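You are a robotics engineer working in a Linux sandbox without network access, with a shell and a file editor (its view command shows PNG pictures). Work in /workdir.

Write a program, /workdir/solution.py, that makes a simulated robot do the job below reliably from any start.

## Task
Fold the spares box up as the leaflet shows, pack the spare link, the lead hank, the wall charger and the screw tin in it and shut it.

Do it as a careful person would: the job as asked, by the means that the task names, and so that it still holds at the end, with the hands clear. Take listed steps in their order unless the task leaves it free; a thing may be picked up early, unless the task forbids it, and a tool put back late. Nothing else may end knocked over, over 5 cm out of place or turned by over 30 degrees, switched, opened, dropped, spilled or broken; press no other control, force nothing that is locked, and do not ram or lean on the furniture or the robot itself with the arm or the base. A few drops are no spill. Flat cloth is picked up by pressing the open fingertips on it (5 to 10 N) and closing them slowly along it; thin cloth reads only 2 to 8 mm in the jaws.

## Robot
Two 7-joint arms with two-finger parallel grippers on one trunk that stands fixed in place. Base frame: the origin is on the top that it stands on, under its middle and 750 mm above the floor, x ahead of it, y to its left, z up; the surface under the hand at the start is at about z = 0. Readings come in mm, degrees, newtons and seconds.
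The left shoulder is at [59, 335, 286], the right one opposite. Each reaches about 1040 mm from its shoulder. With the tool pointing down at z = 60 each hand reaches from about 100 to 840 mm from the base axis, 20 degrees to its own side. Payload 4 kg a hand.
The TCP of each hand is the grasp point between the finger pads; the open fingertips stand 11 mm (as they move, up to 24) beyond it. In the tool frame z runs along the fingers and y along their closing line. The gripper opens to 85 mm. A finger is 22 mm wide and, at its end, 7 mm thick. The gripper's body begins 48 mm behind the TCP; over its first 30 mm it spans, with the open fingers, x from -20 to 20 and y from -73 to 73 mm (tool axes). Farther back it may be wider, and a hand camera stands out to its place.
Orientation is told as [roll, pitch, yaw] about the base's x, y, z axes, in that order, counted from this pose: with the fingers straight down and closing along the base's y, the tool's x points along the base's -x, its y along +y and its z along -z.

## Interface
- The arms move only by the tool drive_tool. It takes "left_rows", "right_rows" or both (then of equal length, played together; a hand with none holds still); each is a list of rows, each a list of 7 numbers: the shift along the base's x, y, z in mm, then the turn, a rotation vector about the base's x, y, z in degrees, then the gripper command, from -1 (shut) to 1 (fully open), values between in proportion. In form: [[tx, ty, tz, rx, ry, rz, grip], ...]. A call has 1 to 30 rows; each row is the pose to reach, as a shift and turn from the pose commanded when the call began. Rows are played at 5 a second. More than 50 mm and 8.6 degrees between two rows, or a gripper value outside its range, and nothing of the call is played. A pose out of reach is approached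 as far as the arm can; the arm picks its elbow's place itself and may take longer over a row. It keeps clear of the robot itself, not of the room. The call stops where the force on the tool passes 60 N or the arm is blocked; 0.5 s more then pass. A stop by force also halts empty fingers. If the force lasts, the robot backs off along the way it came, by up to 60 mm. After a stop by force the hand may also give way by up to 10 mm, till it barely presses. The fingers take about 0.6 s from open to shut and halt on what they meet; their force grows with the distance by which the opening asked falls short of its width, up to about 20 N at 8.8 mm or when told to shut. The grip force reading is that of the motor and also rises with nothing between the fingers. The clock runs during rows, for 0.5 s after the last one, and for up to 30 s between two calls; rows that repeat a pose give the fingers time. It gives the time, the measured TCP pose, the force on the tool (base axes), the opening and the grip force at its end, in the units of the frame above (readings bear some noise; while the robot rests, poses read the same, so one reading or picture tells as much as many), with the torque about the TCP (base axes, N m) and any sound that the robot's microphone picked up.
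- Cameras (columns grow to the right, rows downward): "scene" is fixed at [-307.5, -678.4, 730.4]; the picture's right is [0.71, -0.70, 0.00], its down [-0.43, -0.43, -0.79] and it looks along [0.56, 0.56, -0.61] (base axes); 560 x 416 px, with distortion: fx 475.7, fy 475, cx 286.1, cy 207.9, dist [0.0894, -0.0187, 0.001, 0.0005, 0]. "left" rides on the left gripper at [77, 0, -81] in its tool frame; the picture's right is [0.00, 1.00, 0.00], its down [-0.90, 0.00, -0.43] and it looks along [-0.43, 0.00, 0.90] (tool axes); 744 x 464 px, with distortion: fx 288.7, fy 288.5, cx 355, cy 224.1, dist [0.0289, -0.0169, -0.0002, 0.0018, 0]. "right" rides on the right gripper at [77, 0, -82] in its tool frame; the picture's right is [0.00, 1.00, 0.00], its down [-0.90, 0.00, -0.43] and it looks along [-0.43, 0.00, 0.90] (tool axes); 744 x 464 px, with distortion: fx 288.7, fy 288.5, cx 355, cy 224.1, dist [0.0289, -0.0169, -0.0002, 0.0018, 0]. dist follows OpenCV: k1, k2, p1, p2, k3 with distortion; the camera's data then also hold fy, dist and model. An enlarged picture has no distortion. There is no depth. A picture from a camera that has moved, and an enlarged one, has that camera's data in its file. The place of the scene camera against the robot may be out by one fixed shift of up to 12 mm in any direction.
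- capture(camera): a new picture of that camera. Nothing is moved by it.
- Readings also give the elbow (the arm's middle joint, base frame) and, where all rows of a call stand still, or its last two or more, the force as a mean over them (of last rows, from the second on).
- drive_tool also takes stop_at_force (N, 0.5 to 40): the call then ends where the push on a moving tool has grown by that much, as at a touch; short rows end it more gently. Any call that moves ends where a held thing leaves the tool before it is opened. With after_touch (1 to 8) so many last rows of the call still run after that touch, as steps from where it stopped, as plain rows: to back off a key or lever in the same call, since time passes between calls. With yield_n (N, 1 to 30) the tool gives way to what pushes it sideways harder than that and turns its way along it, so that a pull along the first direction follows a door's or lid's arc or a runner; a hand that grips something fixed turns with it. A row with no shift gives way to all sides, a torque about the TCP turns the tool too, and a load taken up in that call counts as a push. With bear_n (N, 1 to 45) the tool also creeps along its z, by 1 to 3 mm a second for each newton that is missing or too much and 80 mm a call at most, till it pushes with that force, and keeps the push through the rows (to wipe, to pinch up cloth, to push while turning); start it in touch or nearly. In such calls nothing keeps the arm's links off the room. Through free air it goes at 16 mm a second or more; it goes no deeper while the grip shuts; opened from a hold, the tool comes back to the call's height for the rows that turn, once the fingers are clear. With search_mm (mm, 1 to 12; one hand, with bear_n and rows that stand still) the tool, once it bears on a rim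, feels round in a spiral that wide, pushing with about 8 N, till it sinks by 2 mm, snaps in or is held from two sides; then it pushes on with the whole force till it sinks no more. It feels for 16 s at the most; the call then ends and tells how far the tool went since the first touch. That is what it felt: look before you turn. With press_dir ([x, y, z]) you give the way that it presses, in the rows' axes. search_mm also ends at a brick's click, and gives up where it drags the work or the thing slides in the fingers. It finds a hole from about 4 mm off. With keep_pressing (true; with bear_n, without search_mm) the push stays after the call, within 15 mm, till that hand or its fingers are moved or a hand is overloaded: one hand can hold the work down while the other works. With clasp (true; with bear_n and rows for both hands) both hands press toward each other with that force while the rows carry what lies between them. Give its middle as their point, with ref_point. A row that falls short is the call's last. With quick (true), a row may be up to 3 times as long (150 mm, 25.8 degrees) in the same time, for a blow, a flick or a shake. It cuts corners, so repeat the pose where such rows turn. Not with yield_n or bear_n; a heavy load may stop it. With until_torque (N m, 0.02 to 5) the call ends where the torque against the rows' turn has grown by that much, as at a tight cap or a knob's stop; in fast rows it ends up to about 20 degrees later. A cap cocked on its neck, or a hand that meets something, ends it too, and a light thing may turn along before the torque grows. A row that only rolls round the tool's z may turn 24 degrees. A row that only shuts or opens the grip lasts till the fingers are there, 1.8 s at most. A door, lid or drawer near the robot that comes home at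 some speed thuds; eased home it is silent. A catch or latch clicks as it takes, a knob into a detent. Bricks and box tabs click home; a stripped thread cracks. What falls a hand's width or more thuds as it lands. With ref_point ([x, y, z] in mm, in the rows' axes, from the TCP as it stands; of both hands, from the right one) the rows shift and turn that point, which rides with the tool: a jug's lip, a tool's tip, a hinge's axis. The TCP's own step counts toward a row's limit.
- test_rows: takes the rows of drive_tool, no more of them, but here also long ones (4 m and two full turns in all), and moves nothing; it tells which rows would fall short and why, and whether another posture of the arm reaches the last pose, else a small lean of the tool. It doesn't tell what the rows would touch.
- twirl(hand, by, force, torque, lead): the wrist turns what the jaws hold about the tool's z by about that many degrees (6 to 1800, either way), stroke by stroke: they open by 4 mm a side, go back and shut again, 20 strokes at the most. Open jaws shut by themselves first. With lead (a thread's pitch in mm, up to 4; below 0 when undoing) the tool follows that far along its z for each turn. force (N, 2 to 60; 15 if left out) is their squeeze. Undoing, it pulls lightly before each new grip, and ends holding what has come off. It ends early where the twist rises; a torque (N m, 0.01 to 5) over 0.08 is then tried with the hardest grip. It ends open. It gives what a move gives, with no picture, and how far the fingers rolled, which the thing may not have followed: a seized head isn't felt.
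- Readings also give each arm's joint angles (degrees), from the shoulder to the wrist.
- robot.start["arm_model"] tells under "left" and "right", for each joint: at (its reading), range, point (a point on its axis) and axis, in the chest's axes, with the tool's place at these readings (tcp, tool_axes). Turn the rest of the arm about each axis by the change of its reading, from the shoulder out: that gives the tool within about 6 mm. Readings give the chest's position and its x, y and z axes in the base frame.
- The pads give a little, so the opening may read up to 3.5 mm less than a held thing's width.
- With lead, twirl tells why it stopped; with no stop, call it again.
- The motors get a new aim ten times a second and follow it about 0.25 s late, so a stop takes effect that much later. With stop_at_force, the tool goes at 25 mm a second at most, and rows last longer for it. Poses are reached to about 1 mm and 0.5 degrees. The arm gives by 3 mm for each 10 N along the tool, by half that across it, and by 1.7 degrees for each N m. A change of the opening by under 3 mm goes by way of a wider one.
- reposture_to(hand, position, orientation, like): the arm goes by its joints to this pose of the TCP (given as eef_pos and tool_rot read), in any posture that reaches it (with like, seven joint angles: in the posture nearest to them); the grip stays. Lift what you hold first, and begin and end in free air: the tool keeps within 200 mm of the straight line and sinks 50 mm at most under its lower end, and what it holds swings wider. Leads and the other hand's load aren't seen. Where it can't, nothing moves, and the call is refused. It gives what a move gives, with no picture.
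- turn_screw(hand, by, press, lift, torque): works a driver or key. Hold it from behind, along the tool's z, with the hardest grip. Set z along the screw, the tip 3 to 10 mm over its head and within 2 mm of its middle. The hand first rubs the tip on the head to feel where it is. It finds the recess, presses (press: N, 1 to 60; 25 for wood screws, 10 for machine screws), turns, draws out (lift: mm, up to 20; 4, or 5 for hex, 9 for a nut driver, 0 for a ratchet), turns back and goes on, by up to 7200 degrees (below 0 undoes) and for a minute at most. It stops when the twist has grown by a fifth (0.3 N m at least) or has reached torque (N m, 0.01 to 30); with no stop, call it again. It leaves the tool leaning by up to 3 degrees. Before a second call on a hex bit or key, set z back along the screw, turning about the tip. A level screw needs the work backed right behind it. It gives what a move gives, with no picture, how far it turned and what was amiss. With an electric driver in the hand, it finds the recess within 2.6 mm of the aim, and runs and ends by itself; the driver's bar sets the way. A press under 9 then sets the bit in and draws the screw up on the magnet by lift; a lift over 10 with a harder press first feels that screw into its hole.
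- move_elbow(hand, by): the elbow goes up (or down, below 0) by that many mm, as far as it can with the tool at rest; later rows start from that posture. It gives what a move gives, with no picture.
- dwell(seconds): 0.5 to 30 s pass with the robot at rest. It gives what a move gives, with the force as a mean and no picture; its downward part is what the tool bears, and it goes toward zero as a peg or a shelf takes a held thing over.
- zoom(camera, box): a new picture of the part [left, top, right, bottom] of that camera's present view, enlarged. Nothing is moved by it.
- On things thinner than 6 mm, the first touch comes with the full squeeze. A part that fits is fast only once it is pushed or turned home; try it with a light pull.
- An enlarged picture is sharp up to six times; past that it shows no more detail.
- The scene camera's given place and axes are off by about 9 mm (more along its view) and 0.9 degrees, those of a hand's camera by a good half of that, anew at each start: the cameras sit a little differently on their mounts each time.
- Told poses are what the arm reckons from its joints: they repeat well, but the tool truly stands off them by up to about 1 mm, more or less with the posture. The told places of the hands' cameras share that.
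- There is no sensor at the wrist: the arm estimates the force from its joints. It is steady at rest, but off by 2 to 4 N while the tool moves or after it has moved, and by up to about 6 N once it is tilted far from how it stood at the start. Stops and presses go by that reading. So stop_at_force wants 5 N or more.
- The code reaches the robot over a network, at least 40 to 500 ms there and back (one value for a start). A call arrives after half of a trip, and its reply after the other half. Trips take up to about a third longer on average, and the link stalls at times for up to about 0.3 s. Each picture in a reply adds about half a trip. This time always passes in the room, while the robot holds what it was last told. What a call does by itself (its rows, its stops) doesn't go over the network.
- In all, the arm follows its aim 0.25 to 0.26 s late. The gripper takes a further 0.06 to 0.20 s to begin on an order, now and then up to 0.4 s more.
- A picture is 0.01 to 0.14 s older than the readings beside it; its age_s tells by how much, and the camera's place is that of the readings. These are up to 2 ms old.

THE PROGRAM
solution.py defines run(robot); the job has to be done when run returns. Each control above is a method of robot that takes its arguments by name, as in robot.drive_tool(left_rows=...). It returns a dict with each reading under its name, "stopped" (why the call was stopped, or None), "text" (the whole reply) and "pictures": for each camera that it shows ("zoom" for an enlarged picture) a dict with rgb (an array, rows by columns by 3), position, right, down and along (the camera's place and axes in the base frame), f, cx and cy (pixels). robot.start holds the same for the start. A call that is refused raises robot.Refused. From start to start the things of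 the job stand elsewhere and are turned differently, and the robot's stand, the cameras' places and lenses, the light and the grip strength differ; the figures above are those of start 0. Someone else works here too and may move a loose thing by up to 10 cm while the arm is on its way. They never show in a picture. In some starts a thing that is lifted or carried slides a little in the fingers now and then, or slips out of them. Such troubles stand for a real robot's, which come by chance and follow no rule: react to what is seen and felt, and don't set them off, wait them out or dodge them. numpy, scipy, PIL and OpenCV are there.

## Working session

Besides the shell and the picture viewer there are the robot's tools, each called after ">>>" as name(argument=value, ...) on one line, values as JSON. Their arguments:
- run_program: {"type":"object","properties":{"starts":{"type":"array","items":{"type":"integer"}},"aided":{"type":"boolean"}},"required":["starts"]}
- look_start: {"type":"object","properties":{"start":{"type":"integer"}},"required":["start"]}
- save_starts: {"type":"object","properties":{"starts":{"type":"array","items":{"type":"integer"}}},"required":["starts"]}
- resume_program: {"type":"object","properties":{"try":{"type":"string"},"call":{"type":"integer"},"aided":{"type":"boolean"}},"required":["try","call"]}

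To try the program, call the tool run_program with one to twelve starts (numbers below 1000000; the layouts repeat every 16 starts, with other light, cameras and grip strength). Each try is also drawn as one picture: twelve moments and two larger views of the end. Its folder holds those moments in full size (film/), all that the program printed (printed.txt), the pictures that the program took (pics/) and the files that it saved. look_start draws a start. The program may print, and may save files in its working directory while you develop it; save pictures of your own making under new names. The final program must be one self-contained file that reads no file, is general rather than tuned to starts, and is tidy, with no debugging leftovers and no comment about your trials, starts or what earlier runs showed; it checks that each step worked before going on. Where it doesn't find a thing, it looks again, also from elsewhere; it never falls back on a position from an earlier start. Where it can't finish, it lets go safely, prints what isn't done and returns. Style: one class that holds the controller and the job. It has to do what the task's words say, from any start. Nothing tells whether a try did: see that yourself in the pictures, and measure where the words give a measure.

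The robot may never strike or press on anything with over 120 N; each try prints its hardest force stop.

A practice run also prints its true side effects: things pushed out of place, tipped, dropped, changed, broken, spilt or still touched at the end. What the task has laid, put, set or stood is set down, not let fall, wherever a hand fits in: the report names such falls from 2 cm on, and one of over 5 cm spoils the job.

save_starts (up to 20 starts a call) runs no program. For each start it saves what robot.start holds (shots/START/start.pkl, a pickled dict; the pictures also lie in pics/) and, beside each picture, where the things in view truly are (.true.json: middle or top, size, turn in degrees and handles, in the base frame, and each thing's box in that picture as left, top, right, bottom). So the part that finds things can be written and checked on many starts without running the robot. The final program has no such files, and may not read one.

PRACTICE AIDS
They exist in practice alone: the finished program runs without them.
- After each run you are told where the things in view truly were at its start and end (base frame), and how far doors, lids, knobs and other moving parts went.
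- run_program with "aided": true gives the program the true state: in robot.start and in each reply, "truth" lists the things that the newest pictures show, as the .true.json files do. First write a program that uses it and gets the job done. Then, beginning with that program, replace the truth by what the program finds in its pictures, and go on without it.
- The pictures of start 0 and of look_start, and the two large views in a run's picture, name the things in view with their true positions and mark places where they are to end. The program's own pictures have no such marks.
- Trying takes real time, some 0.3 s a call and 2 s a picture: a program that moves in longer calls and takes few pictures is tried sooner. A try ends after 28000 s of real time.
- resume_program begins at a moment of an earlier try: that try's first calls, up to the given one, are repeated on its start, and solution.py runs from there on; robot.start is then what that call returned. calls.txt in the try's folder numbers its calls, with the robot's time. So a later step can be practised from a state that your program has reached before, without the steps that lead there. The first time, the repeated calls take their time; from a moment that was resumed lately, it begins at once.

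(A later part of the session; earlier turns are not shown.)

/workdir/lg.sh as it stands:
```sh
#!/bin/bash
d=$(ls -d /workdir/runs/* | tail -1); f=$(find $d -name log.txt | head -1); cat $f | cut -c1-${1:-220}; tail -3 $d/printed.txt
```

```bash
cd /workdir; ./lg.sh 200 | cut -c1-190
```

```text
   2 r p(158,-259,330) e(-0,0,0) F(-0,0,0) w0 g32   >>  box[199.9 -16.   -6. ]
survey [199.8 -16.   -6. ] [ 368. -372.    3.] {'spare link': array([132., 222.,   3.]), 'lead hank': array([270., 171.,  -3.]), 'wall charger': array([  55., -198., -120.]), 'screw tin': ar
== fold the left side call 4
  cast left start [ 45.  112.1  30.4 180.    0.    4.8  60. ] hold [-20.  -50.   27.1  90.    0.    0.    0. ] box [199.9 -16.   -6. ] cpu 0.7
  21 r p(-20,-51,38) e(0,-1,1) F(1,0,0) w0 g32   >> 
  23 r p(-20,-50,26) e(0,0,11) F(-3,-5,34) w0 g30   >> 
  30 l p(45,112,30) e(-0,0,-0) F(0,-1,1) w60 g0   >> 
  33 l p(45,104,20) e(0,12,-0) F(5,21,5) w63 g11   >> 
  35 l p(46,93,45) e(1,8,1) F(2,16,6) w63 g10   >> SL=43
  36 l p(45,119,25) e(0,0,-0) F(-0,-1,0) w46 g0   >> SL=18
  39 l p(44,80,51) e(-1,3,-1) F(-1,5,-2) w47 g1   >> SL=84
  41 l p(44,51,39) e(-1,4,9) F(-3,10,24) w49 g7   >> SL=148 eLB=-28 eLF=-28
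  43 l p(45,90,77) e(0,0,0) F(-0,0,0) w46 g0   >> SL=76 eLB=-17 eLF=-17
  seen {'SL': 75.6, 'eLF': -17.1, 'eLB': -17.1}
== fold the right side call 23
  move box [199.8 -16.9  -6.2] -> [222.  28.   0.]
  66 l p(34,101,36) e(-1,-0,-0) F(-1,-0,1) w36 g0   >> 
  68 l p(35,96,36) e(-0,-0,-0) F(-1,1,0) w3 g35   >> SL=90 box[199. -18.  -6.]
  70 l p(42,146,36) e(0,-0,0) F(-1,-0,1) w3 g35   >>  box[220.9  27.2  -0.2]
  72 l p(35,101,36) e(0,-0,-0) F(-0,0,-0) w36 g0   >> SL=76
  cast right start [ -20.  -112.1   30.4    0.     0.    -4.8   60. ] hold [20.  50.  27.1  0.   0.   0.   0. ] box [220.6  27.4  -0.3] cpu 0.9
  78 l p(19,49,37) e(-1,-1,-0) F(-1,0,0) w0 g32   >> 
  80 l p(20,50,26) e(-0,-0,11) F(-3,4,34) w0 g29   >> 
  84 r p(-20,-112,30) e(0,0,-0) F(0,-0,1) w60 g0   >> 
  86 r p(-21,-103,20) e(-1,-11,0) F(1,-17,9) w63 g11   >> 
  88 r p(-22,-94,44) e(-2,-9,-1) F(-1,-15,6) w63 g9   >> SR=39
  90 r p(-20,-118,25) e(-0,0,-0) F(0,1,-1) w46 g0   >> SR=16
  92 r p(-21,-80,52) e(-1,-3,-1) F(1,-4,-3) w46 g1   >> SR=84
  95 r p(-21,-53,36) e(-1,-6,6) F(-1,-10,19) w49 g8   >> SR=153 eRB=-48 eRF=-48
  97 r p(-20,-89,77) e(0,0,0) F(-1,-0,-1) w46 g0   >> SR=79 eRB=-31 eRF=-31
  seen {'SL': 75.6, 'eLF': -17.0, 'eLB': -17.0, 'SR': 79.1, 'eRF': -31.0, 'eRB': -31.2}
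== fold the right back ear call 42
  cast right start [  96.8 -128.5   46.9  180.    10.    15.     0. ] hold [ 0.  48.4 26.9  0.   0.   8.   0. ] box [220.9  27.7  -0.6] cpu 1.8
 109 l p(-1,48,37) e(-1,-0,-0) F(-0,-0,1) w0 g32   >> 
 111 l p(0,48,26) e(0,-0,11) F(-2,3,35) w0 g30   >> 
 119 r p(96,-129,47) e(-0,-0,-0) F(0,-0,-0) w0 g32   >> 
 123 r p(35,-83,48) e(1,4,1) F(3,7,-2) w0 g32   >> eRB=172
 125 r p(92,-72,46) e(0,-0,-0) F(1,-1,-0) w0 g32   >> eRB=91
  seen {'SL': 75.5, 'eLF': -17.0, 'eLB': -17.0, 'SR': 78.8, 'eRF': -29.9, 'eRB': 90.5}
== fold the right front ear call 53
  cast right start [ -92.6 -132.6   48.   180.     0.     5.     0. ] hold [ 35.   62.   27.1 180.    0.    0.    0. ] box [220.9  27.4  -0.5] cpu 1.5
 146 l p(35,62,37) e(0,-0,-0) F(-1,-0,2) w0 g32   >> 
 147 l p(35,61,26) e(0,-1,11) F(-4,3,32) w0 g30   >> 
 155 r p(-93,-133,48) e(-0,-0,-0) F(-1,0,-0) w0 g32   >> 
 158 r p(-45,-69,48) e(0,1,-0) F(-0,1,1) w0 g32   >> SR=76 eRF=141
 160 r p(-90,-77,48) e(0,0,0) F(1,-0,1) w0 g32   >> eRF=72
  seen {'SL': 75.5, 'eLF': -17.0, 'eLB': -17.0, 'SR': 74.5, 'eRF': 72.0, 'eRB': 90.5}
== fold the left back ear call 69
  carry lead hank [270. 171.  -3.] ('left', array([275.1, 175.6,  31.3, 177. ,  12.6,  11.4,  33. ]), array([279.8, 244.8,  30.3, 180. ,  12. ,  12. ,  33. ])) cpu 1.0
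 192 l p(52,148,119) e(-0,-1,-1) F(1,-1,1) w49 g0   >> 
 194 l p(52,148,57) e(-0,-1,-1) F(1,1,0) w49 g0   >> 
 195 l p(53,148,31) e(0,-1,-1) F(1,-0,0) w49 g0   >> 
 197 l p(52,148,31) e(0,-1,-1) F(1,-1,1) w25 g40   >> 
 199 l p(52,148,31) e(0,-1,-1) F(1,-1,1) w49 g0   >> 
While trying to fold the left back ear: the hand has missed the lead hank.
 200 l p(53,148,39) e(1,-1,-0) F(-0,-1,-1) w49 g0   >> 
  seen {'SL': 75.5, 'eLF': -17.0, 'eLB': -17.0, 'SR': 74.5, 'eRF': 72.0, 'eRB': 90.5}
  cast left start [ 92.6 134.7  48.1   0.    0.    0.    0. ] hold [-35.  -45.   27.1   0.    0.    0.    0. ] box [221.2  27.2  -0.7] cpu 1.8
 213 r p(-36,-45,38) e(-1,-0,0) F(-0,-0,1) w0 g31   >> 
 214 r p(-35,-45,27) e(-0,0,12) F(-0,-5,34) w0 g30   >> 
 217 l p(92,134,48) e(-0,-1,-0) F(0,-0,1) w0 g29   >> 
 221 l p(31,90,48) e(1,-3,0) F(2,-5,-1) w0 g29   >> SL=71 eLB=172
 223 l p(88,77,48) e(0,0,-0) F(-1,-1,-0) w0 g30   >> eLB=90
  seen {'SL': 71.5, 'eLF': -16.6, 'eLB': 90.1, 'SR': 74.5, 'eRF': 72.0, 'eRB': 90.5}
== fold the left front ear call 89
  cast left start [-88.5 128.5  46.9   0.   10.  -15.    0. ] hold [ 35.  -51.7  26.2   0.    0.  -16.    0. ] box [220.8  27.4  -0.6] cpu 1.5
 237 r p(35,-52,36) e(-0,0,0) F(-1,-0,0) w0 g32   >> 
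 238 r p(36,-52,26) e(1,-1,12) F(-1,-10,36) w0 g30   >> 
 242 l p(-89,128,47) e(-0,-1,-0) F(-1,-0,1) w0 g29   >> 
 245 l p(-41,65,46) e(1,-1,-1) F(-2,-1,0) w0 g29   >> SL=75 eLF=141
 246 l p(-85,72,46) e(1,-1,-1) F(1,-1,1) w0 g30   >> SL=73 eLF=76
 255 r p(113,-316,330) e(0,0,-0) F(-1,-0,-1) w0 g32   >> eLF=72
  seen {'SL': 72.6, 'eLF': 71.9, 'eLB': 90.1, 'SR': 74.5, 'eRF': 71.9, 'eRB': 90.5}
== fold the wall top call 98
  cast left start [-124.    32.    30.4  270.    -4.8    0.    60. ] hold [ 18.  -55.   27.1  90.    0.    0.    0. ] box [220.2  27.4  -0.6] cpu 1.7
 269 r p(18,-56,37) e(-0,-1,-0) F(-1,-1,-0) w0 g33   >> 
 270 r p(18,-55,26) e(-0,0,11) F(-3,-4,30) w0 g30   >> 
 281 l p(-123,31,30) e(1,-1,-1) F(-1,1,-0) w61 g0   >> 
 284 l p(-118,32,21) e(-6,0,1) F(-14,1,6) w63 g8   >> 
 287 l p(-96,34,56) e(-6,2,1) F(-13,5,10) w63 g8   >> h2=24 h3=32 box[225.6  28.4  -2.1]
 288 l p(-124,32,24) e(1,-0,-0) F(-1,-0,1) w61 g0   >> h2=8 h3=12
 290 l p(-79,32,47) e(-1,-0,-0) F(-6,-0,1) w62 g3   >> h1=16 h2=33 h3=32
 293 l p(-58,32,40) e(-4,-0,0) F(-9,-2,6) w62 g4   >> eLF=89 eRF=89 h1=9 h2=118 h3=22
 294 l p(-94,31,43) e(1,-1,-0) F(0,1,-0) w61 g0   >> eLF=72 eRF=72 h1=6 h2=59 h3=14
  seen {'h1': 5.9, 'h2': 59.2, 'h3': 14.2, 'SL': 73.9, 'eLF': 71.9, 'eLB': 90.0, 'SR': 75.9, 'eRF': 72.0, 'eRB': 90.5}
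== fold the front wall call 120
  cast left start [-92.3  32.   41.4 270.   -4.8   0.   60. ] hold [ 18.  -55.   27.1  90.    0.    0.    0. ] box [225.4  28.5  -2.5] cpu 3.1
 336 r p(18,-56,37) e(-0,-1,0) F(0,-1,0) w0 g32   >> 
 337 r p(18,-55,26) e(0,-0,11) F(-3,-5,30) w0 g30   >> 
 346 l p(-92,33,41) e(1,1,-1) F(-1,-0,1) w60 g0   >> 
 349 l p(-74,32,21) e(-6,0,1) F(-14,-0,8) w62 g8   >> h2=78
 352 l p(-63,34,45) e(-4,2,-2) F(-6,3,-2) w60 g3   >> h1=42 h2=61 box[229.   29.6  -3.7]
 354 l p(-40,32,69) e(-2,0,-2) F(-7,2,-5) w60 g3   >> SR=74 eLF=112 eRF=111 h1=95 h2=46
 356 l p(-51,32,73) e(0,0,3) F(-1,5,14) w37 g13   >> eLF=101 eRF=100 h1=85 h2=62 h3=8 box[230.6  30.4  -4.5]
 359 l p(-48,32,71) e(-0,0,1) F(-0,0,5) w34 g1   >> SL=76 SR=77 eLF=80 eRF=80 h1=62 h2=71 h3=16
 360 l p(-59,32,61) e(-1,-0,1) F(-1,-2,4) w46 g1   >> eLF=72 eRF=72 h1=38 h2=79
 362 l p(-66,32,47) e(-9,-0,5) F(-14,-3,18) w33 g9   >> SL=92 SR=92 eLF=92 eRF=92 h1=18 h2=118 h3=13
 365 l p(-61,33,36) e(-1,1,1) F(-1,1,7) w16 g2   >> SL=77 SR=80 eLF=98 eRF=98 h1=-0 h2=145 h3=22 box[233.8  30.6  -5.4]
 368 l p(-63,31,36) e(0,-1,1) F(2,-1,4) w0 g30   >> SL=75 SR=78 eLF=109 eRF=110 h1=7 h3=25 box[232.   31.   -4.2]
 371 l p(-63,32,76) e(0,-0,-0) F(1,0,0) w0 g32   >> SL=73 SR=76 eLF=72 eRF=72 h1=23 h2=94 h3=15
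 373 l p(-63,32,76) e(0,0,-0) F(0,-1,-1) w0 g32   >> h1=20 h2=85
  seen {'h1': 20.1, 'h2': 84.8, 'h3': 14.2, 'SL': 73.1, 'eLF': 71.9, 'eLB': 90.0, 'SR': 75.6, 'eRF': 72.0, 'eRB': 90.4}
  cast right start [-92.3  32.   41.4 270.   -4.8   0.   60. ] hold [ 24.6  61.6  25.3 180.   16.   16.    0. ] box [231.7  31.   -4.4] cpu 3.1
 411 l p(24,62,34) e(-0,0,-1) F(1,-0,2) w0 g32   >> 
 413 l p(24,62,28) e(-0,0,15) F(-5,5,43) w0 g30   >> 
While trying to fold the front wall: the right hand has no free way.
 414 l p(24,62,28) e(-0,0,7) F(-3,3,24) w0 g29   >> 
  seen {'h1': 20.1, 'h2': 84.8, 'h3': 14.1, 'SL': 73.1, 'eLF': 71.9, 'eLB': 90.0, 'SR': 75.6, 'eRF': 72.0, 'eRB': 90.4}
  cast right start [-92.3  32.   41.4 270.   -4.8   0.   60. ] hold [ 24.6  61.6  25.3 180.   16.   16.    0. ] box [231.7  31.   -4.4] cpu 3.4
 438 l p(24,63,35) e(-0,1,0) F(0,-0,0) w0 g32   >> 
 440 l p(24,62,28) e(-0,1,15) F(-5,5,41) w0 g30   >> 
While trying to fold the front wall: the right hand has no free way.
 442 l p(24,62,28) e(-0,0,7) F(-2,2,21) w0 g30   >> 
  seen {'h1': 20.1, 'h2': 84.8, 'h3': 14.1, 'SL': 73.1, 'eLF': 71.9, 'eLB': 90.0, 'SR': 75.6, 'eRF': 72.0, 'eRB': 90.4}
  cast right start [-92.3  32.   41.4 270.   -4.8   0.   60. ] hold [ 24.6  61.6  25.3 180.   16.   16.    0. ] box [231.7  31.   -4.4] cpu 3.4
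 468 l p(24,62,34) e(-1,1,-1) F(1,0,2) w0 g32   >> 
 469 l p(24,62,27) e(-0,1,14) F(-2,3,41) w0 g29   >> 
 474 r p(-92,32,40) e(0,-0,-1) F(-1,-1,0) w60 g0   >> 
 477 r p(-73,32,20) e(-4,0,1) F(-9,-1,4) w62 g5   >> 
 479 r p(-60,32,45) e(-1,0,-1) F(-4,-0,-2) w60 g1   >> eLF=78 eRF=77 h1=56 h2=79 h3=13
 483 r p(-41,33,70) e(-3,1,-1) F(-7,-2,-0) w61 g4   >> SL=77 SR=78 eLF=118 eRF=116 h1=94 h2=60
 485 r p(-52,33,72) e(-0,1,2) F(-1,0,5) w34 g1   >> SL=79 SR=80 eLF=111 eRF=108 h1=89 h2=68 h3=11
 487 r p(-48,32,70) e(0,0,-1) F(-1,-0,1) w34 g0   >> eLF=82 eRF=83 h1=65 h2=77
 489 r p(-60,32,60) e(-2,-0,-0) F(-2,-2,4) w45 g1   >> SL=76 SR=78 eLF=73 eRF=75 h1=44 h2=87
 491 r p(-69,32,52) e(-11,0,10) F(-18,-3,26) w34 g12   >> SL=84 SR=86 eLF=82 eRF=80 h1=31 h2=113 h3=2
 493 r p(-72,31,36) e(-11,-1,1) F(-15,-3,8) w22 g19   >> SL=78 SR=83 eLF=89 eRF=89 h1=-0 h2=148 h3=-2 box[238.4  29.8  -3.9]
 495 r p(-75,31,38) e(-12,-1,3) F(-17,-3,12) w18 g37   >> SL=76 eLF=87 eRF=87 h3=-6
 500 r p(-64,33,75) e(-1,1,-1) F(-1,-0,2) w0 g31   >> eLF=72 eRF=72 h1=26 h2=89 h3=2
 502 r p(-63,31,76) e(0,-1,-0) F(-1,-2,0) w0 g32   >> 
 514 l p(74,267,330) e(0,1,0) F(0,-1,-0) w0 g32   >> SR=77 box[236.9  30.   -3.6]
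  seen {'h1': 26.2, 'h2': 89.0, 'h3': 2.1, 'SL': 74.1, 'eLF': 71.9, 'eLB': 89.9, 'SR': 76.6, 'eRF': 72.0, 'eRB': 90.3}
  File "solution.py", line 783, in until
    raise Trouble(f'could not {what}')
<run_path>.Trouble: could not fold the front wall
```

```bash
cd /workdir; ls; wc -l src/*; cat src/a_head.py src/b_model.py
```

```text
dev
lg.sh
mk.sh
mk2.sh
mon.py
pics
runs
shots
solution.py
src
start0
  191 src/a_head.py
   35 src/b_model.py
  288 src/c_ctl.py
  142 src/d_ops.py
  103 src/e_things.py
   98 src/g_job.py
    8 src/t1.py
   11 src/t2.py
    7 src/t3.py
    2 src/t4.py
   85 src/z_dev.py
  970 total
"""Fold the spares box from its flat blank, pack it and shut it.

Lengths are in mm, angles in degrees. The box frame has its origin under the middle of the
floor, u toward the lid and v to the left of that; a box pose is (x, y, direction of u).
A hand pose is (x, y, z, yaw, lean_x, lean_y, opening), where the lean tells how far the wrist
tilts toward x and y.
"""
import itertools
from collections import namedtuple

import cv2
import numpy as np
from scipy.optimize import least_squares
from scipy.spatial.transform import Rotation

HANDS = ('left', 'right')
SIGN = {'left': 1, 'right': -1}
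OTHER = {'left': 'right', 'right': 'left'}
TOOL_DOWN = np.diag([-1.0, 1.0, -1.0])
WRIST_BACK = 309.5          # from the TCP to the middle of the wrist
LEAST_REACH = 248           # the arm cannot bring its wrist nearer to its shoulder
YAW_RANGE = (-28, 285)      # of the left hand; the right one mirrors it
HOME = (330, 290, 330)      # where the left hand waits; the right one mirrors it

# The blank: where its creases lie and how wide its panels are.
CARD = 3.0
END = 66.6                  # floor middle to the front and back creases
SIDE = 96.45                # floor middle to the side creases
EAR = 63.2                  # floor middle to the ear creases
WALL = 38.0
LID = 123.0
WING, WING_WIDTH = 92.0, 28.0
FLAP_WIDTH = 29.6
FRONT_WIDTH = 79.7          # front wall, wall top and inner wall together
RIM = 41.0                  # height of the finished walls

# The things to pack, in their order: size, and pose in the box.
THINGS = {
    'spare link': ((109, 19, 16), (35, -25, 90)),
    'lead hank': ((92, 33, 22), (1.5, 53, 0)),
    'wall charger': ((44, 34, 22), (-13, -52, 90)),
    'screw tin': ((35, 35, 18), (-13, 2, 90)),
}
CARRY_Z = 48                # the underside of a carried thing just clears the walls

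# A piece of two-handed work, in the box frame: ways to do it (each a cost and a list of strokes),
# spots where the other hand may hold the box down, and balls that the moving card sweeps through.
Work = namedtuple('Work', 'ways spots swept')


class Trouble(Exception):
    """A step could not be done as meant."""


class Slipped(Trouble):
    """What the hand carried has left it."""


def sin(a):
    return np.sin(np.radians(a))


def cos(a):
    return np.cos(np.radians(a))


def wrap(a, period=360):
    return (a + period / 2) % period - period / 2


def turn(vector):
    """Matrix of a rotation vector, or matrices of many."""
    return Rotation.from_rotvec(np.radians(vector)).as_matrix()


def spin(points, a):
    """Plane points turned about the origin."""
    return np.asarray(points, float) @ np.array([[cos(a), sin(a)], [-sin(a), cos(a)]])


def to_base(points, frame):
    """Points (plane or spatial) of a frame (x, y, angle) in the base frame."""
    points = np.array(points, float)
    points[..., :2] = spin(points[..., :2], frame[2]) + frame[:2]
    return points


def from_base(points, frame):
    return spin(np.asarray(points, float)[..., :2] - frame[:2], -frame[2])


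def tool_axes(poses):
    poses = np.asarray(poses, float)
    zero = np.zeros(poses.shape[:-1])
    lean = turn(np.stack([-poses[..., 5], poses[..., 4], zero], -1))
    return lean @ turn(np.stack([zero, zero, poses[..., 3]], -1)) @ TOOL_DOWN


def tip_length(opening):
    """How far the fingertips stand beyond the TCP."""
    return np.sqrt(57.5 ** 2 - (opening / 2 - 5.6) ** 2) - 33.1


def tip_pose(tip, yaw, lean=(0, 0), opening=0, pad=(0, 0)):
    """The pose with the middle of the fingertips at tip, or the pad that lies toward pad."""
    pose = np.array([0, 0, 0, yaw, *lean, opening], float)
    axes = tool_axes(pose)
    offset = np.sign(axes[:2, 1] @ pad) * opening / 2
    pose[:3] = np.asarray(tip) - axes @ [0, offset, tip_length(opening)]
    return pose


def placed(hand, poses, frame):
    """Poses of a frame in the base frame, their yaw wound into the hand's range."""
    poses = to_base(poses, frame)
    poses[..., 4:6] = spin(poses[..., 4:6], frame[2])
    middle = SIGN[hand] * np.mean(YAW_RANGE)
    poses[..., 3] = middle + wrap(poses[..., 3] + frame[2] - middle)
    return poses


def changed(pose, **values):
    pose = np.array(pose, float)
    for name, value in values.items():
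        pose[('x', 'y', 'z', 'yaw', 'lean_x', 'lean_y', 'opening').index(name)] = value
    return pose


def in_steps(start, poses, step=35.0):
    """Rows along the poses, none too long or too sharply turned."""
    rows = []
    for pose in np.asarray(poses, float):
        change = pose - start
        count = int(max(np.linalg.norm(change[:3]) / step, np.linalg.norm(change[3:6]) / 7.5) - 1e-6) + 1
        rows += [np.append(start[:6] + change[:6] * k / count, pose[6]) for k in range(1, count + 1)]
        start = pose
    return np.array(rows)


def hand_balls(poses):
    """Balls (x, y, z, radius) that enclose the hand, its camera and the wrist at each pose."""
    poses = np.atleast_2d(np.asarray(poses, float))
    opening = poses[:, 6]
    share, tip = opening / 85, tip_length(opening)
    balls = [(0, 0, -105, 40), (0, 0, -145, 46), (0, 0, -190, 47), (0, 0, -235, 47), (0, 0, -280, 48),
             (0, 0, -320, 52), (-40, 0, -85, 22), (-40, 0, -108, 22), (80, 0, -93, 24), (52, 0, -108, 12)]
    for side in (1, -1):
        balls += [(0, side * (opening / 2 + 4), tip - 11, 11), (0, side * (opening / 2 + 4), tip - 30, 12),
                  (0, side * 15, -65, 25), (55, side * 25, -160, 28),
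                  (0, side * (20 + 42 * share), -22 - 18 * share, 15),
                  (0, side * (36 + 26 * share), -42 - 19 * share, 15),
                  (0, side * (52 + 10 * share), -62 - 20 * share, 15)]
    balls = np.stack([np.stack(np.broadcast_arrays(*ball, opening)[:4], -1) for ball in balls], 1)
    balls[..., :3] = poses[:, None, :3] + np.einsum('nij,nkj->nki', tool_axes(poses), balls[..., :3])
    return balls


def gaps(balls, others):
    """For each set of balls, its least distance from any of the others."""
    others = others.reshape(-1, 4)
    flat = balls.reshape(-1, 4)
    square = (flat[:, :3] ** 2).sum(1)[:, None] + (others[:, :3] ** 2).sum(1) - 2 * flat[:, :3] @ others[:, :3].T
    apart = (np.sqrt(np.maximum(square, 0)) - others[:, 3]).min(1) - flat[:, 3]
    return apart.reshape(balls.shape[:-1]).min(-1)


def wrists(poses):
    return poses[..., :3] - WRIST_BACK * tool_axes(poses)[..., 2]


def outside(points, frame, size):
    """How far plane points lie outside a rectangle about a frame's origin (below 0 inside)."""
    over = np.abs(from_base(points, frame)) - np.asarray(size[:2]) / 2
    return np.linalg.norm(np.maximum(over, 0), axis=-1) + np.minimum(over.max(-1), 0)


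def along_outline(corners, step):
    """Points along a closed outline."""
    corners = np.asarray(corners, float)
    return np.vstack([np.linspace(a, b, int(np.linalg.norm(b - a) / step) + 1, endpoint=False)
                      for a, b in zip(corners, np.roll(corners, -1, 0))])


def mirrored(half):
    return [*half, *[(u, -v) for u, v in half[::-1]]]


def thing_balls(name, pose, bottom=0):
    length, width, height = THINGS[name][0]
    along = np.linspace(-1, 1, 2 + length // 25) * (length - width) / 2
    return np.array([(*to_base([u, 0], pose), bottom + height / 2, width / 2 + 2) for u in along])


# Each crease: the crease that carries it, a point on it and the way from it to its panel, and
# that panel's outline; all as on the flat blank. The floor is carried by nothing.
FLOOR = mirrored([(-END, 97), (END, 97)])
CREASES = {
    'front wall': (None, (-END, 0), (-1, 0), mirrored([(-104.5, 97.3), (-END, 97.3)])),
    'wall top': ('front wall', (-104.5, 0), (-1, 0), mirrored([(-111.1, 92.7), (-104.5, 92.7)])),
    'inner wall': ('wall top', (-111.1, 0), (-1, 0), mirrored([(-146.3, 90), (-111.1, 92.7)])),
    'back wall': (None, (END, 0), (1, 0), mirrored([(END, 97.3), (104.5, 97.3)])),
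    'lid': ('back wall', (104.5, 0), (1, 0), mirrored([(104.5, WING), (227.5, WING)])),
    'lid flap': ('lid', (227.5, 0), (1, 0), mirrored([(227.5, 87), (257.1, 80)])),
}
for _name, _side in (('left', 1), ('right', -1)):
    for _part, _parent, _point, _out, _outline in (
            ('side', None, (0, SIDE), (0, 1), [(-EAR, SIDE), (-EAR, 134.7), (EAR, 134.7), (EAR, SIDE)]),
            ('front ear', _name + ' side', (-EAR, 0), (-1, 0), [(-EAR, 99), (-112, 99), (-112, 122), (-92.5, 132.5), (-EAR, 132.5)]),
            ('back ear', _name + ' side', (EAR, 0), (1, 0), [(EAR, 100), (EAR, 133), (89.5, 133), (109, 123.5), (109, 100)]),
            ('lid wing', 'lid', (0, WING), (0, 1), [(111, WING), (144, 120), (209, 120), (220, WING)])):
        CREASES[f'{_name} {_part}'] = (_parent, *[np.multiply(p, (1, _side)) for p in (_point, _out, _outline)])

LEAFLET = (193.0, 420.0, 268.0)


def panels(angles, depth=CARD / 2):
    """The panels' outlines in the box frame with the creases at these angles, at a depth in the card."""
    frames = {None: (np.eye(3), np.zeros(3))}
    outlines = [np.column_stack([FLOOR, [depth] * len(FLOOR)])]
    for name, (parent, point, out, outline) in CREASES.items():
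        axes, origin = frames[parent]
        point = np.array([*point, CARD / 2])
        bend = turn(np.multiply((out[1], -out[0], 0), angles[name]))
        frames[name] = axes, origin = axes @ bend, origin + axes @ (point - bend @ point)
        outlines.append(np.column_stack([outline, [depth] * len(outline)]) @ axes.T + origin)
    return outlines
```

```bash
cd /workdir; cat src/c_ctl.py
```

```text
class BoxJob:
    """The controller of both arms and the job that it does."""

    def __init__(self, robot):
        self.robot = robot
        self.state = robot.start
        self.aim = {}                   # the pose last commanded to each hand
        for hand in HANDS:
            self.aim[hand] = np.array([0, 0, 0, 0, 0, 0, min(self.state[hand + '_gripper_width'], 85.0)])
            self.aim[hand] = self.measured(hand)
        self.heard = ''
        self.box = None                 # pose of the box
        self.angles = dict.fromkeys(CREASES, 0.0)
        self.things = {}                # pose of each thing that lies on the table
        self.leaflet = None
        self.wall_x = self.edge_x = np.inf
        self.unsure = set()             # creases that were worked on since they were last seen
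        self.packed = []
        self.load = None                # the hand that carries something

    # ------------------------------------------------------------------ moving the arms

    def measured(self, hand):
        axes = Rotation.from_euler('xyz', self.state[hand + '_tool_rot'], degrees=True).as_matrix()
        up = axes[:, 2]
        lean = np.degrees(np.arccos(np.clip(up[2], -1, 1))) * up[:2] / max(np.linalg.norm(up[:2]), 1e-9)
        level = turn([lean[1], -lean[0], 0]) @ axes
        last = self.aim[hand]
        yaw = last[3] + wrap(np.degrees(np.arctan2(level[1, 0], level[0, 0])) - last[3])
        return np.array([*self.state[hand + '_eef_pos'], yaw, *lean, last[6]])

    def rows(self, hand, poses):
        start = self.aim[hand]
        turns = Rotation.from_matrix(tool_axes(poses) @ tool_axes(start).T).as_rotvec(degrees=True)
        return np.column_stack([poses[:, :3] - start[:3], turns, poses[:, 6] / 42.5 - 1]).tolist()

    def go(self, hand, poses, step=35.0, carrying=False, **options):
        """Lead a hand along the poses. True if a touch that was asked for has ended the move."""
        path = in_steps(self.aim[hand], poses, step)
        other, kept = OTHER[hand], self.aim[OTHER[hand]]
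        while len(path):
            part = path[:20]
            rows = {hand + '_rows': self.rows(hand, part)}
            if self.aim[other] is not kept:
                rows[other + '_rows'] = self.rows(other, np.tile(kept, (len(part), 1)))
            self.state = self.robot.drive_tool(**rows, **options)
            text, stopped = self.state['text'], self.state['stopped']
            self.heard += ' '.join(line for line in text.splitlines() if line.startswith('heard'))
            if not stopped and 'short by' not in text:
                self.aim[hand], self.aim[other], path = part[-1], kept, path[20:]
                continue
            self.aim = {each: self.measured(each) for each in HANDS}
            if not stopped:
                raise Trouble(f'the {hand} arm cannot reach its pose')
            if 'held thing left' in stopped:
                if carrying:
                    raise Slipped(f'the {hand} hand has lost what it held')
                row = int(stopped.split('row ')[1].split()[0])
                self.aim[hand][6] = part[row - 1, 6]
                path = in_steps(self.aim[hand], path[row - 1:], step)
            elif 'stop_at_force' in options:
                return True
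            else:
                raise Trouble(stopped)
        return False

    def room(self, hand, poses, balls=None):
        """For each pose, the least room between the hand and the robot, the wall or the leaflet."""
        poses = np.atleast_2d(poses)
        balls = hand_balls(poses) if balls is None else balls
        x, y, z, radius = np.moveaxis(balls, -1, 0)
        room = np.minimum(np.hypot(x, y) - np.where(z - radius < 100, 38, 22), self.wall_x - x)
        room = np.minimum(room, np.hypot(np.hypot(x - 60, np.abs(y) - 330), np.maximum(z - 300, 0)) - 52)
        if self.leaflet is not None:
            beside = outside(balls[..., :2], self.leaflet, LEAFLET)
            above = z - LEAFLET[2]
            room = np.minimum(room, np.where(above > 0, np.hypot(np.maximum(beside, 0), above), beside))
        reach = np.linalg.norm(wrists(poses) - [60, 330 * SIGN[hand], 286], axis=1) - LEAST_REACH
        yaw = SIGN[hand] * poses[:, 3]
        twist = np.where((yaw < YAW_RANGE[0]) | (yaw > YAW_RANGE[1]), -np.inf, np.inf)
        return np.min([(room - radius).min(1), reach, twist], axis=0)

    def arm_balls(self, hand):
        """Balls that enclose a whole arm as it stands."""
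        joints = [np.array([60, 330 * SIGN[hand], 286]), np.array(self.state[hand + '_elbow']), wrists(self.aim[hand])]
        links = np.vstack([np.linspace(a, b, 9) for a, b in zip(joints, joints[1:])])
        return np.vstack([hand_balls(self.aim[hand])[0], np.column_stack([links, np.full(len(links), 50)])])

    def box_balls(self, above):
        """Balls along the edges of the card, as far as it stands above a height."""
        points = to_base(np.vstack([along_outline(panel, 20) for panel in panels(self.angles)]), self.box)
        points = np.vstack([points[points[:, 2] > above], [0, 0, -1000]])
        return np.column_stack([points, np.full(len(points), 8)])

    def route_room(self, hand, poses, others=()):
        """The least room along a route, the other arm and some more balls counted."""
        path = in_steps(poses[0], poses, 25)
        balls = hand_balls(path)
        return min(self.room(hand, path, balls).min(), gaps(balls, np.vstack([self.arm_balls(OTHER[hand]), *others])).min())

    @staticmethod
    def home(hand):
        return np.array([HOME[0], HOME[1] * SIGN[hand], HOME[2], 0, 0, 0, 0.0])

    def travel(self, hand, goal):
        """Go up, across and down to a pose, by the first route that has room."""
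        start = self.aim[hand]
        card = [] if self.box is None else [self.box_balls(5)]
        enough = min(self.route_room(hand, [start]), self.route_room(hand, [goal]), 11) - 1
        stops = [None, *itertools.product((250, 160, 340), SIGN[hand] * np.array([110, 200, 20, -80]))]
        best, top = None, -np.inf
        for stop, rise, sink in itertools.product(stops, (140, 230, 330), (140, 230, 330)):
            up, over = changed(start, z=max(rise, start[2])), changed(goal, z=max(sink, goal[2]))
            via = [changed(pose, x=stop[0], y=stop[1]) for pose in (up, over)] if stop else []
            room = min(self.route_room(hand, [start, up]), self.route_room(hand, [up, *via, over], card),
                       self.route_room(hand, [over, goal]))
            if room > top:
                best, top = [up, *via, over, goal], room
            if top >= enough:
                break
        if top < min(enough, 0) - 5:
            raise Trouble(f'the {hand} hand has no free way')
        self.go(hand, best, 45)

    def go_home(self, *hands):
        for hand in hands or HANDS:
            if np.abs(self.aim[hand] - self.home(hand))[:6].max() > 2:
                self.travel(hand, self.home(hand))

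    # ------------------------------------------------------------------ working on the box

    def footprint(self):
        """Points round the card as it now stands, in the box frame."""
        corners = np.vstack([panel[:, :2] for panel in panels(self.angles)])
        return along_outline(cv2.convexHull(corners.astype(np.float32))[:, 0], 12)

    def box_room(self, footprint, box):
        points = to_base(footprint, box)
        room = self.wall_x - points[:, 0].max()
        if self.leaflet is not None:
            room = min(room, outside(points, self.leaflet, LEAFLET).min())
        return room

    def choices(self, work):
        """Each way to do the work with all its poses, and the holds that stay out of its way."""
        holds = np.array([tip_pose(spot, yaw, lean) for spot in work.spots for yaw in range(0, 360, 45)
                          for lean in itertools.product((0, -8, 8, -16, 16), repeat=2)])
        hold_balls = hand_balls(holds)
        clear = gaps(hold_balls, work.swept) > 0 if len(work.swept) else np.ones(len(holds), bool)
        holds, hold_balls = holds[clear], hold_balls[clear]
        choices = []
        for cost, strokes in work.ways:
            poses = np.vstack(strokes)
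            poses = np.vstack([poses, *[changed(poses[k], z=max(z, poses[k, 2])) for k in (0, -1) for z in (90, 170)]])
            poses = poses[np.unique(np.round(poses / 9), axis=0, return_index=True)[1]]
            apart = gaps(hold_balls, hand_balls(poses))
            push = strokes[0][-1][:2] - strokes[0][0][:2]
            lever = np.abs((holds[:, :2] - strokes[0][0][:2]) @ spin(push, 90)) / np.linalg.norm(push)
            costs = cost + 0.4 * np.hypot(holds[:, 4], holds[:, 5]) + 0.06 * lever
            keep = apart > 5
            if keep.any():
                choices.append((costs[keep], strokes, poses, holds[keep], hold_balls[keep], apart[keep]))
        return choices

    def cast(self, choices, box, margin):
        """The best (hand, strokes, hold) with the box at this pose, or None."""
        best, top = None, -np.inf
        for costs, strokes, poses, holds, hold_balls, apart in choices:
            for hand in HANDS:
                path = placed(hand, poses, box)
                room = self.room(hand, path).min()
                if room < margin:
                    continue
                held = placed(OTHER[hand], holds, box)
                own_side = (SIGN[hand] * wrists(path)[:, 1]).min() - SIGN[hand] * wrists(held)[:, 1] - 40
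                rooms = np.min([self.room(OTHER[hand], held, to_base(hold_balls, box)), apart + 3, own_side], axis=0)
                scores = np.minimum(np.minimum(rooms, room), 20) - costs
                scores[rooms < margin] = -np.inf
                if scores.max() > top:
                    best, top = (hand, strokes, holds[scores.argmax()]), scores.max()
        return best

    def stage_for(self, choices, wanted):
        """The box pose nearest to the wanted one at which the work can be done."""
        footprint = self.footprint()
        shifts = np.array(list(itertools.product(range(-100, 101, 10), range(-80, 91, 10), (0, -8, 8))), float)
        for shift in shifts[np.argsort(np.linalg.norm(shifts * [1, 1, 3], axis=1), kind='stable')]:
            box = wanted + shift
            if self.box_room(footprint, box) >= 8 and self.cast(choices, box, 8):
                return box
        raise Trouble('there is no room to work on the box')

    def set_up(self, work, wanted):
        """Bring the box to where the work can be done and clear the table round it."""
        choices = self.choices(work)
        for _ in range(4):
            cast = abs(wrap(self.box[2] - wanted[2])) < 90 and self.cast(choices, self.box, 2)
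            if not cast:
                self.move_box(self.stage_for(choices, wanted))
            elif not self.clear_table([self.box], hand_balls(placed(cast[0], np.vstack(cast[1]), self.box))):
                return cast
            self.see_box()
        raise Trouble('the box does not come to rest where it can be worked on')

    def perform(self, work, wanted):
        """One hand holds the box down while the other makes the strokes."""
        hand, strokes, hold = self.set_up(work, wanted)
        holder = OTHER[hand]
        hold = placed(holder, hold, self.box)
        self.travel(holder, changed(hold, z=hold[2] + 10))
        self.go(holder, [changed(hold, z=hold[2] + dz) for dz in (3, -2, -7, -12.5)])
        self.travel(hand, placed(hand, strokes[0][0], self.box))
        box, anchor = self.box, self.measured(holder)[:2]
        for stroke in strokes:
            self.go(hand, placed(hand, stroke, self.box))
            self.box = box + np.append(self.measured(holder)[:2] - anchor, 0)     # it slides with the holder
        self.go_home(hand, holder)

    def move_box(self, goal):
        """Pinch a raised side and slide the box; to turn it round, lift it over the things."""
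        swing = wrap(goal[2] - self.box[2])
        raised = [side for side, name in ((1, 'left side'), (-1, 'right side')) if self.angles[name] > 55]
        if not raised:
            return self.drag_box(goal)
        lift = 32 if abs(swing) > 90 else 0
        pivot = np.array([95.0, 0]) if lift else np.zeros(2)
        best, top = None, -np.inf
        for swing in ([swing, swing - 360 * np.sign(swing)] if lift else [swing]):
            boxes = self.box_path(goal, swing, pivot)
            for hand, side, u, yaw, lean in itertools.product(HANDS, raised, (35, 0, -30), (0, 180), (0, 10, -10)):
                grip = tip_pose([u, side * SIDE, 12], yaw, (lean, 0))
                path = np.array([placed(hand, grip, box) for box in boxes])
                path[:, 3] = path[0, 3] + boxes[:, 2] - boxes[0, 2]
                room = self.route_room(hand, [changed(pose, opening=36) for pose in path])
                score = min(room, 20) - 0.4 * abs(lean) - 0.05 * abs(u - 35)
                if room > 0 and score > top:
                    best, top = (hand, grip, side, boxes, path), score
        if best is None:
            raise Trouble('no hand can move the box')
        hand, grip, side, boxes, path = best
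        if self.clear_table(boxes[-1:] if lift else boxes):
            return
        lean_out = 12 * cos(self.angles['left side' if side > 0 else 'right side'])

        def astride(pose, box, opening):
            shift = spin([0, side * (opening / 12 + lean_out / 2)], box[2])
            return changed(pose, x=pose[0] + shift[0], y=pose[1] + shift[1], opening=opening)

        self.travel(hand, astride(path[0], boxes[0], 36))
        self.go(hand, [astride(path[0], boxes[0], 18), path[0], path[0], path[0]])
        width = self.state[hand + '_gripper_width']
        if not 0.5 < width < 7:
            self.go(hand, [changed(path[0], opening=36)])
            self.go_home(hand)
            raise Trouble('the hand has missed the side of the box')
        path[:, 2] += lift
        end = changed(path[-1], z=path[-1, 2] - lift)
        self.go(hand, [*path, end], 15, carrying=True)
        self.box = np.array(goal, float)
        self.go(hand, [astride(end, goal, 18), astride(end, goal, 36), astride(end, goal, 36)])
        self.go_home(hand)

    def box_path(self, goal, swing, pivot):
        """Box poses on the way to the goal. A long swing is made where the lid passes the post."""
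        start, end = to_base(pivot, self.box), to_base(pivot, goal)
        if abs(swing) > 90:
            far = np.array([max(end[0], 255), end[1]])
            keys = [(*start, 0), (*far, 0), (*far, swing), (*end, swing)]
        else:
            keys = [(*start, 0), (*end, swing)]
        path = np.vstack([np.linspace(a, b, int(np.abs(np.subtract(b, a)).max() / 6) + 2) for a, b in zip(keys, keys[1:])])
        return np.array([(*(place[:2] - spin(pivot, self.box[2] + place[2])), self.box[2] + place[2]) for place in path])

    def drag_box(self, goal):
        """Press both fingertips on the flat blank and slide it."""
        goal = np.array([*goal[:2], self.box[2] + np.clip(wrap(goal[2] - self.box[2]), -10, 10)])
        boxes = self.box_path(goal, goal[2] - self.box[2], np.zeros(2))
        if self.clear_table(boxes):
            return
        options = [(hand, np.array([placed(hand, tip_pose([u, 0, CARD - 4], yaw, opening=60), box) for box in boxes]))
                   for hand in HANDS for u in (45, 0) for yaw in (0, 180)]
        hand, path = max(options, key=lambda option: min(self.route_room(*option), 20))
        self.travel(hand, changed(path[0], z=path[0, 2] + 10))
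        self.go(hand, [changed(path[0], z=path[0, 2] + 4), *path])
        self.box = goal
        self.go_home(hand)
```

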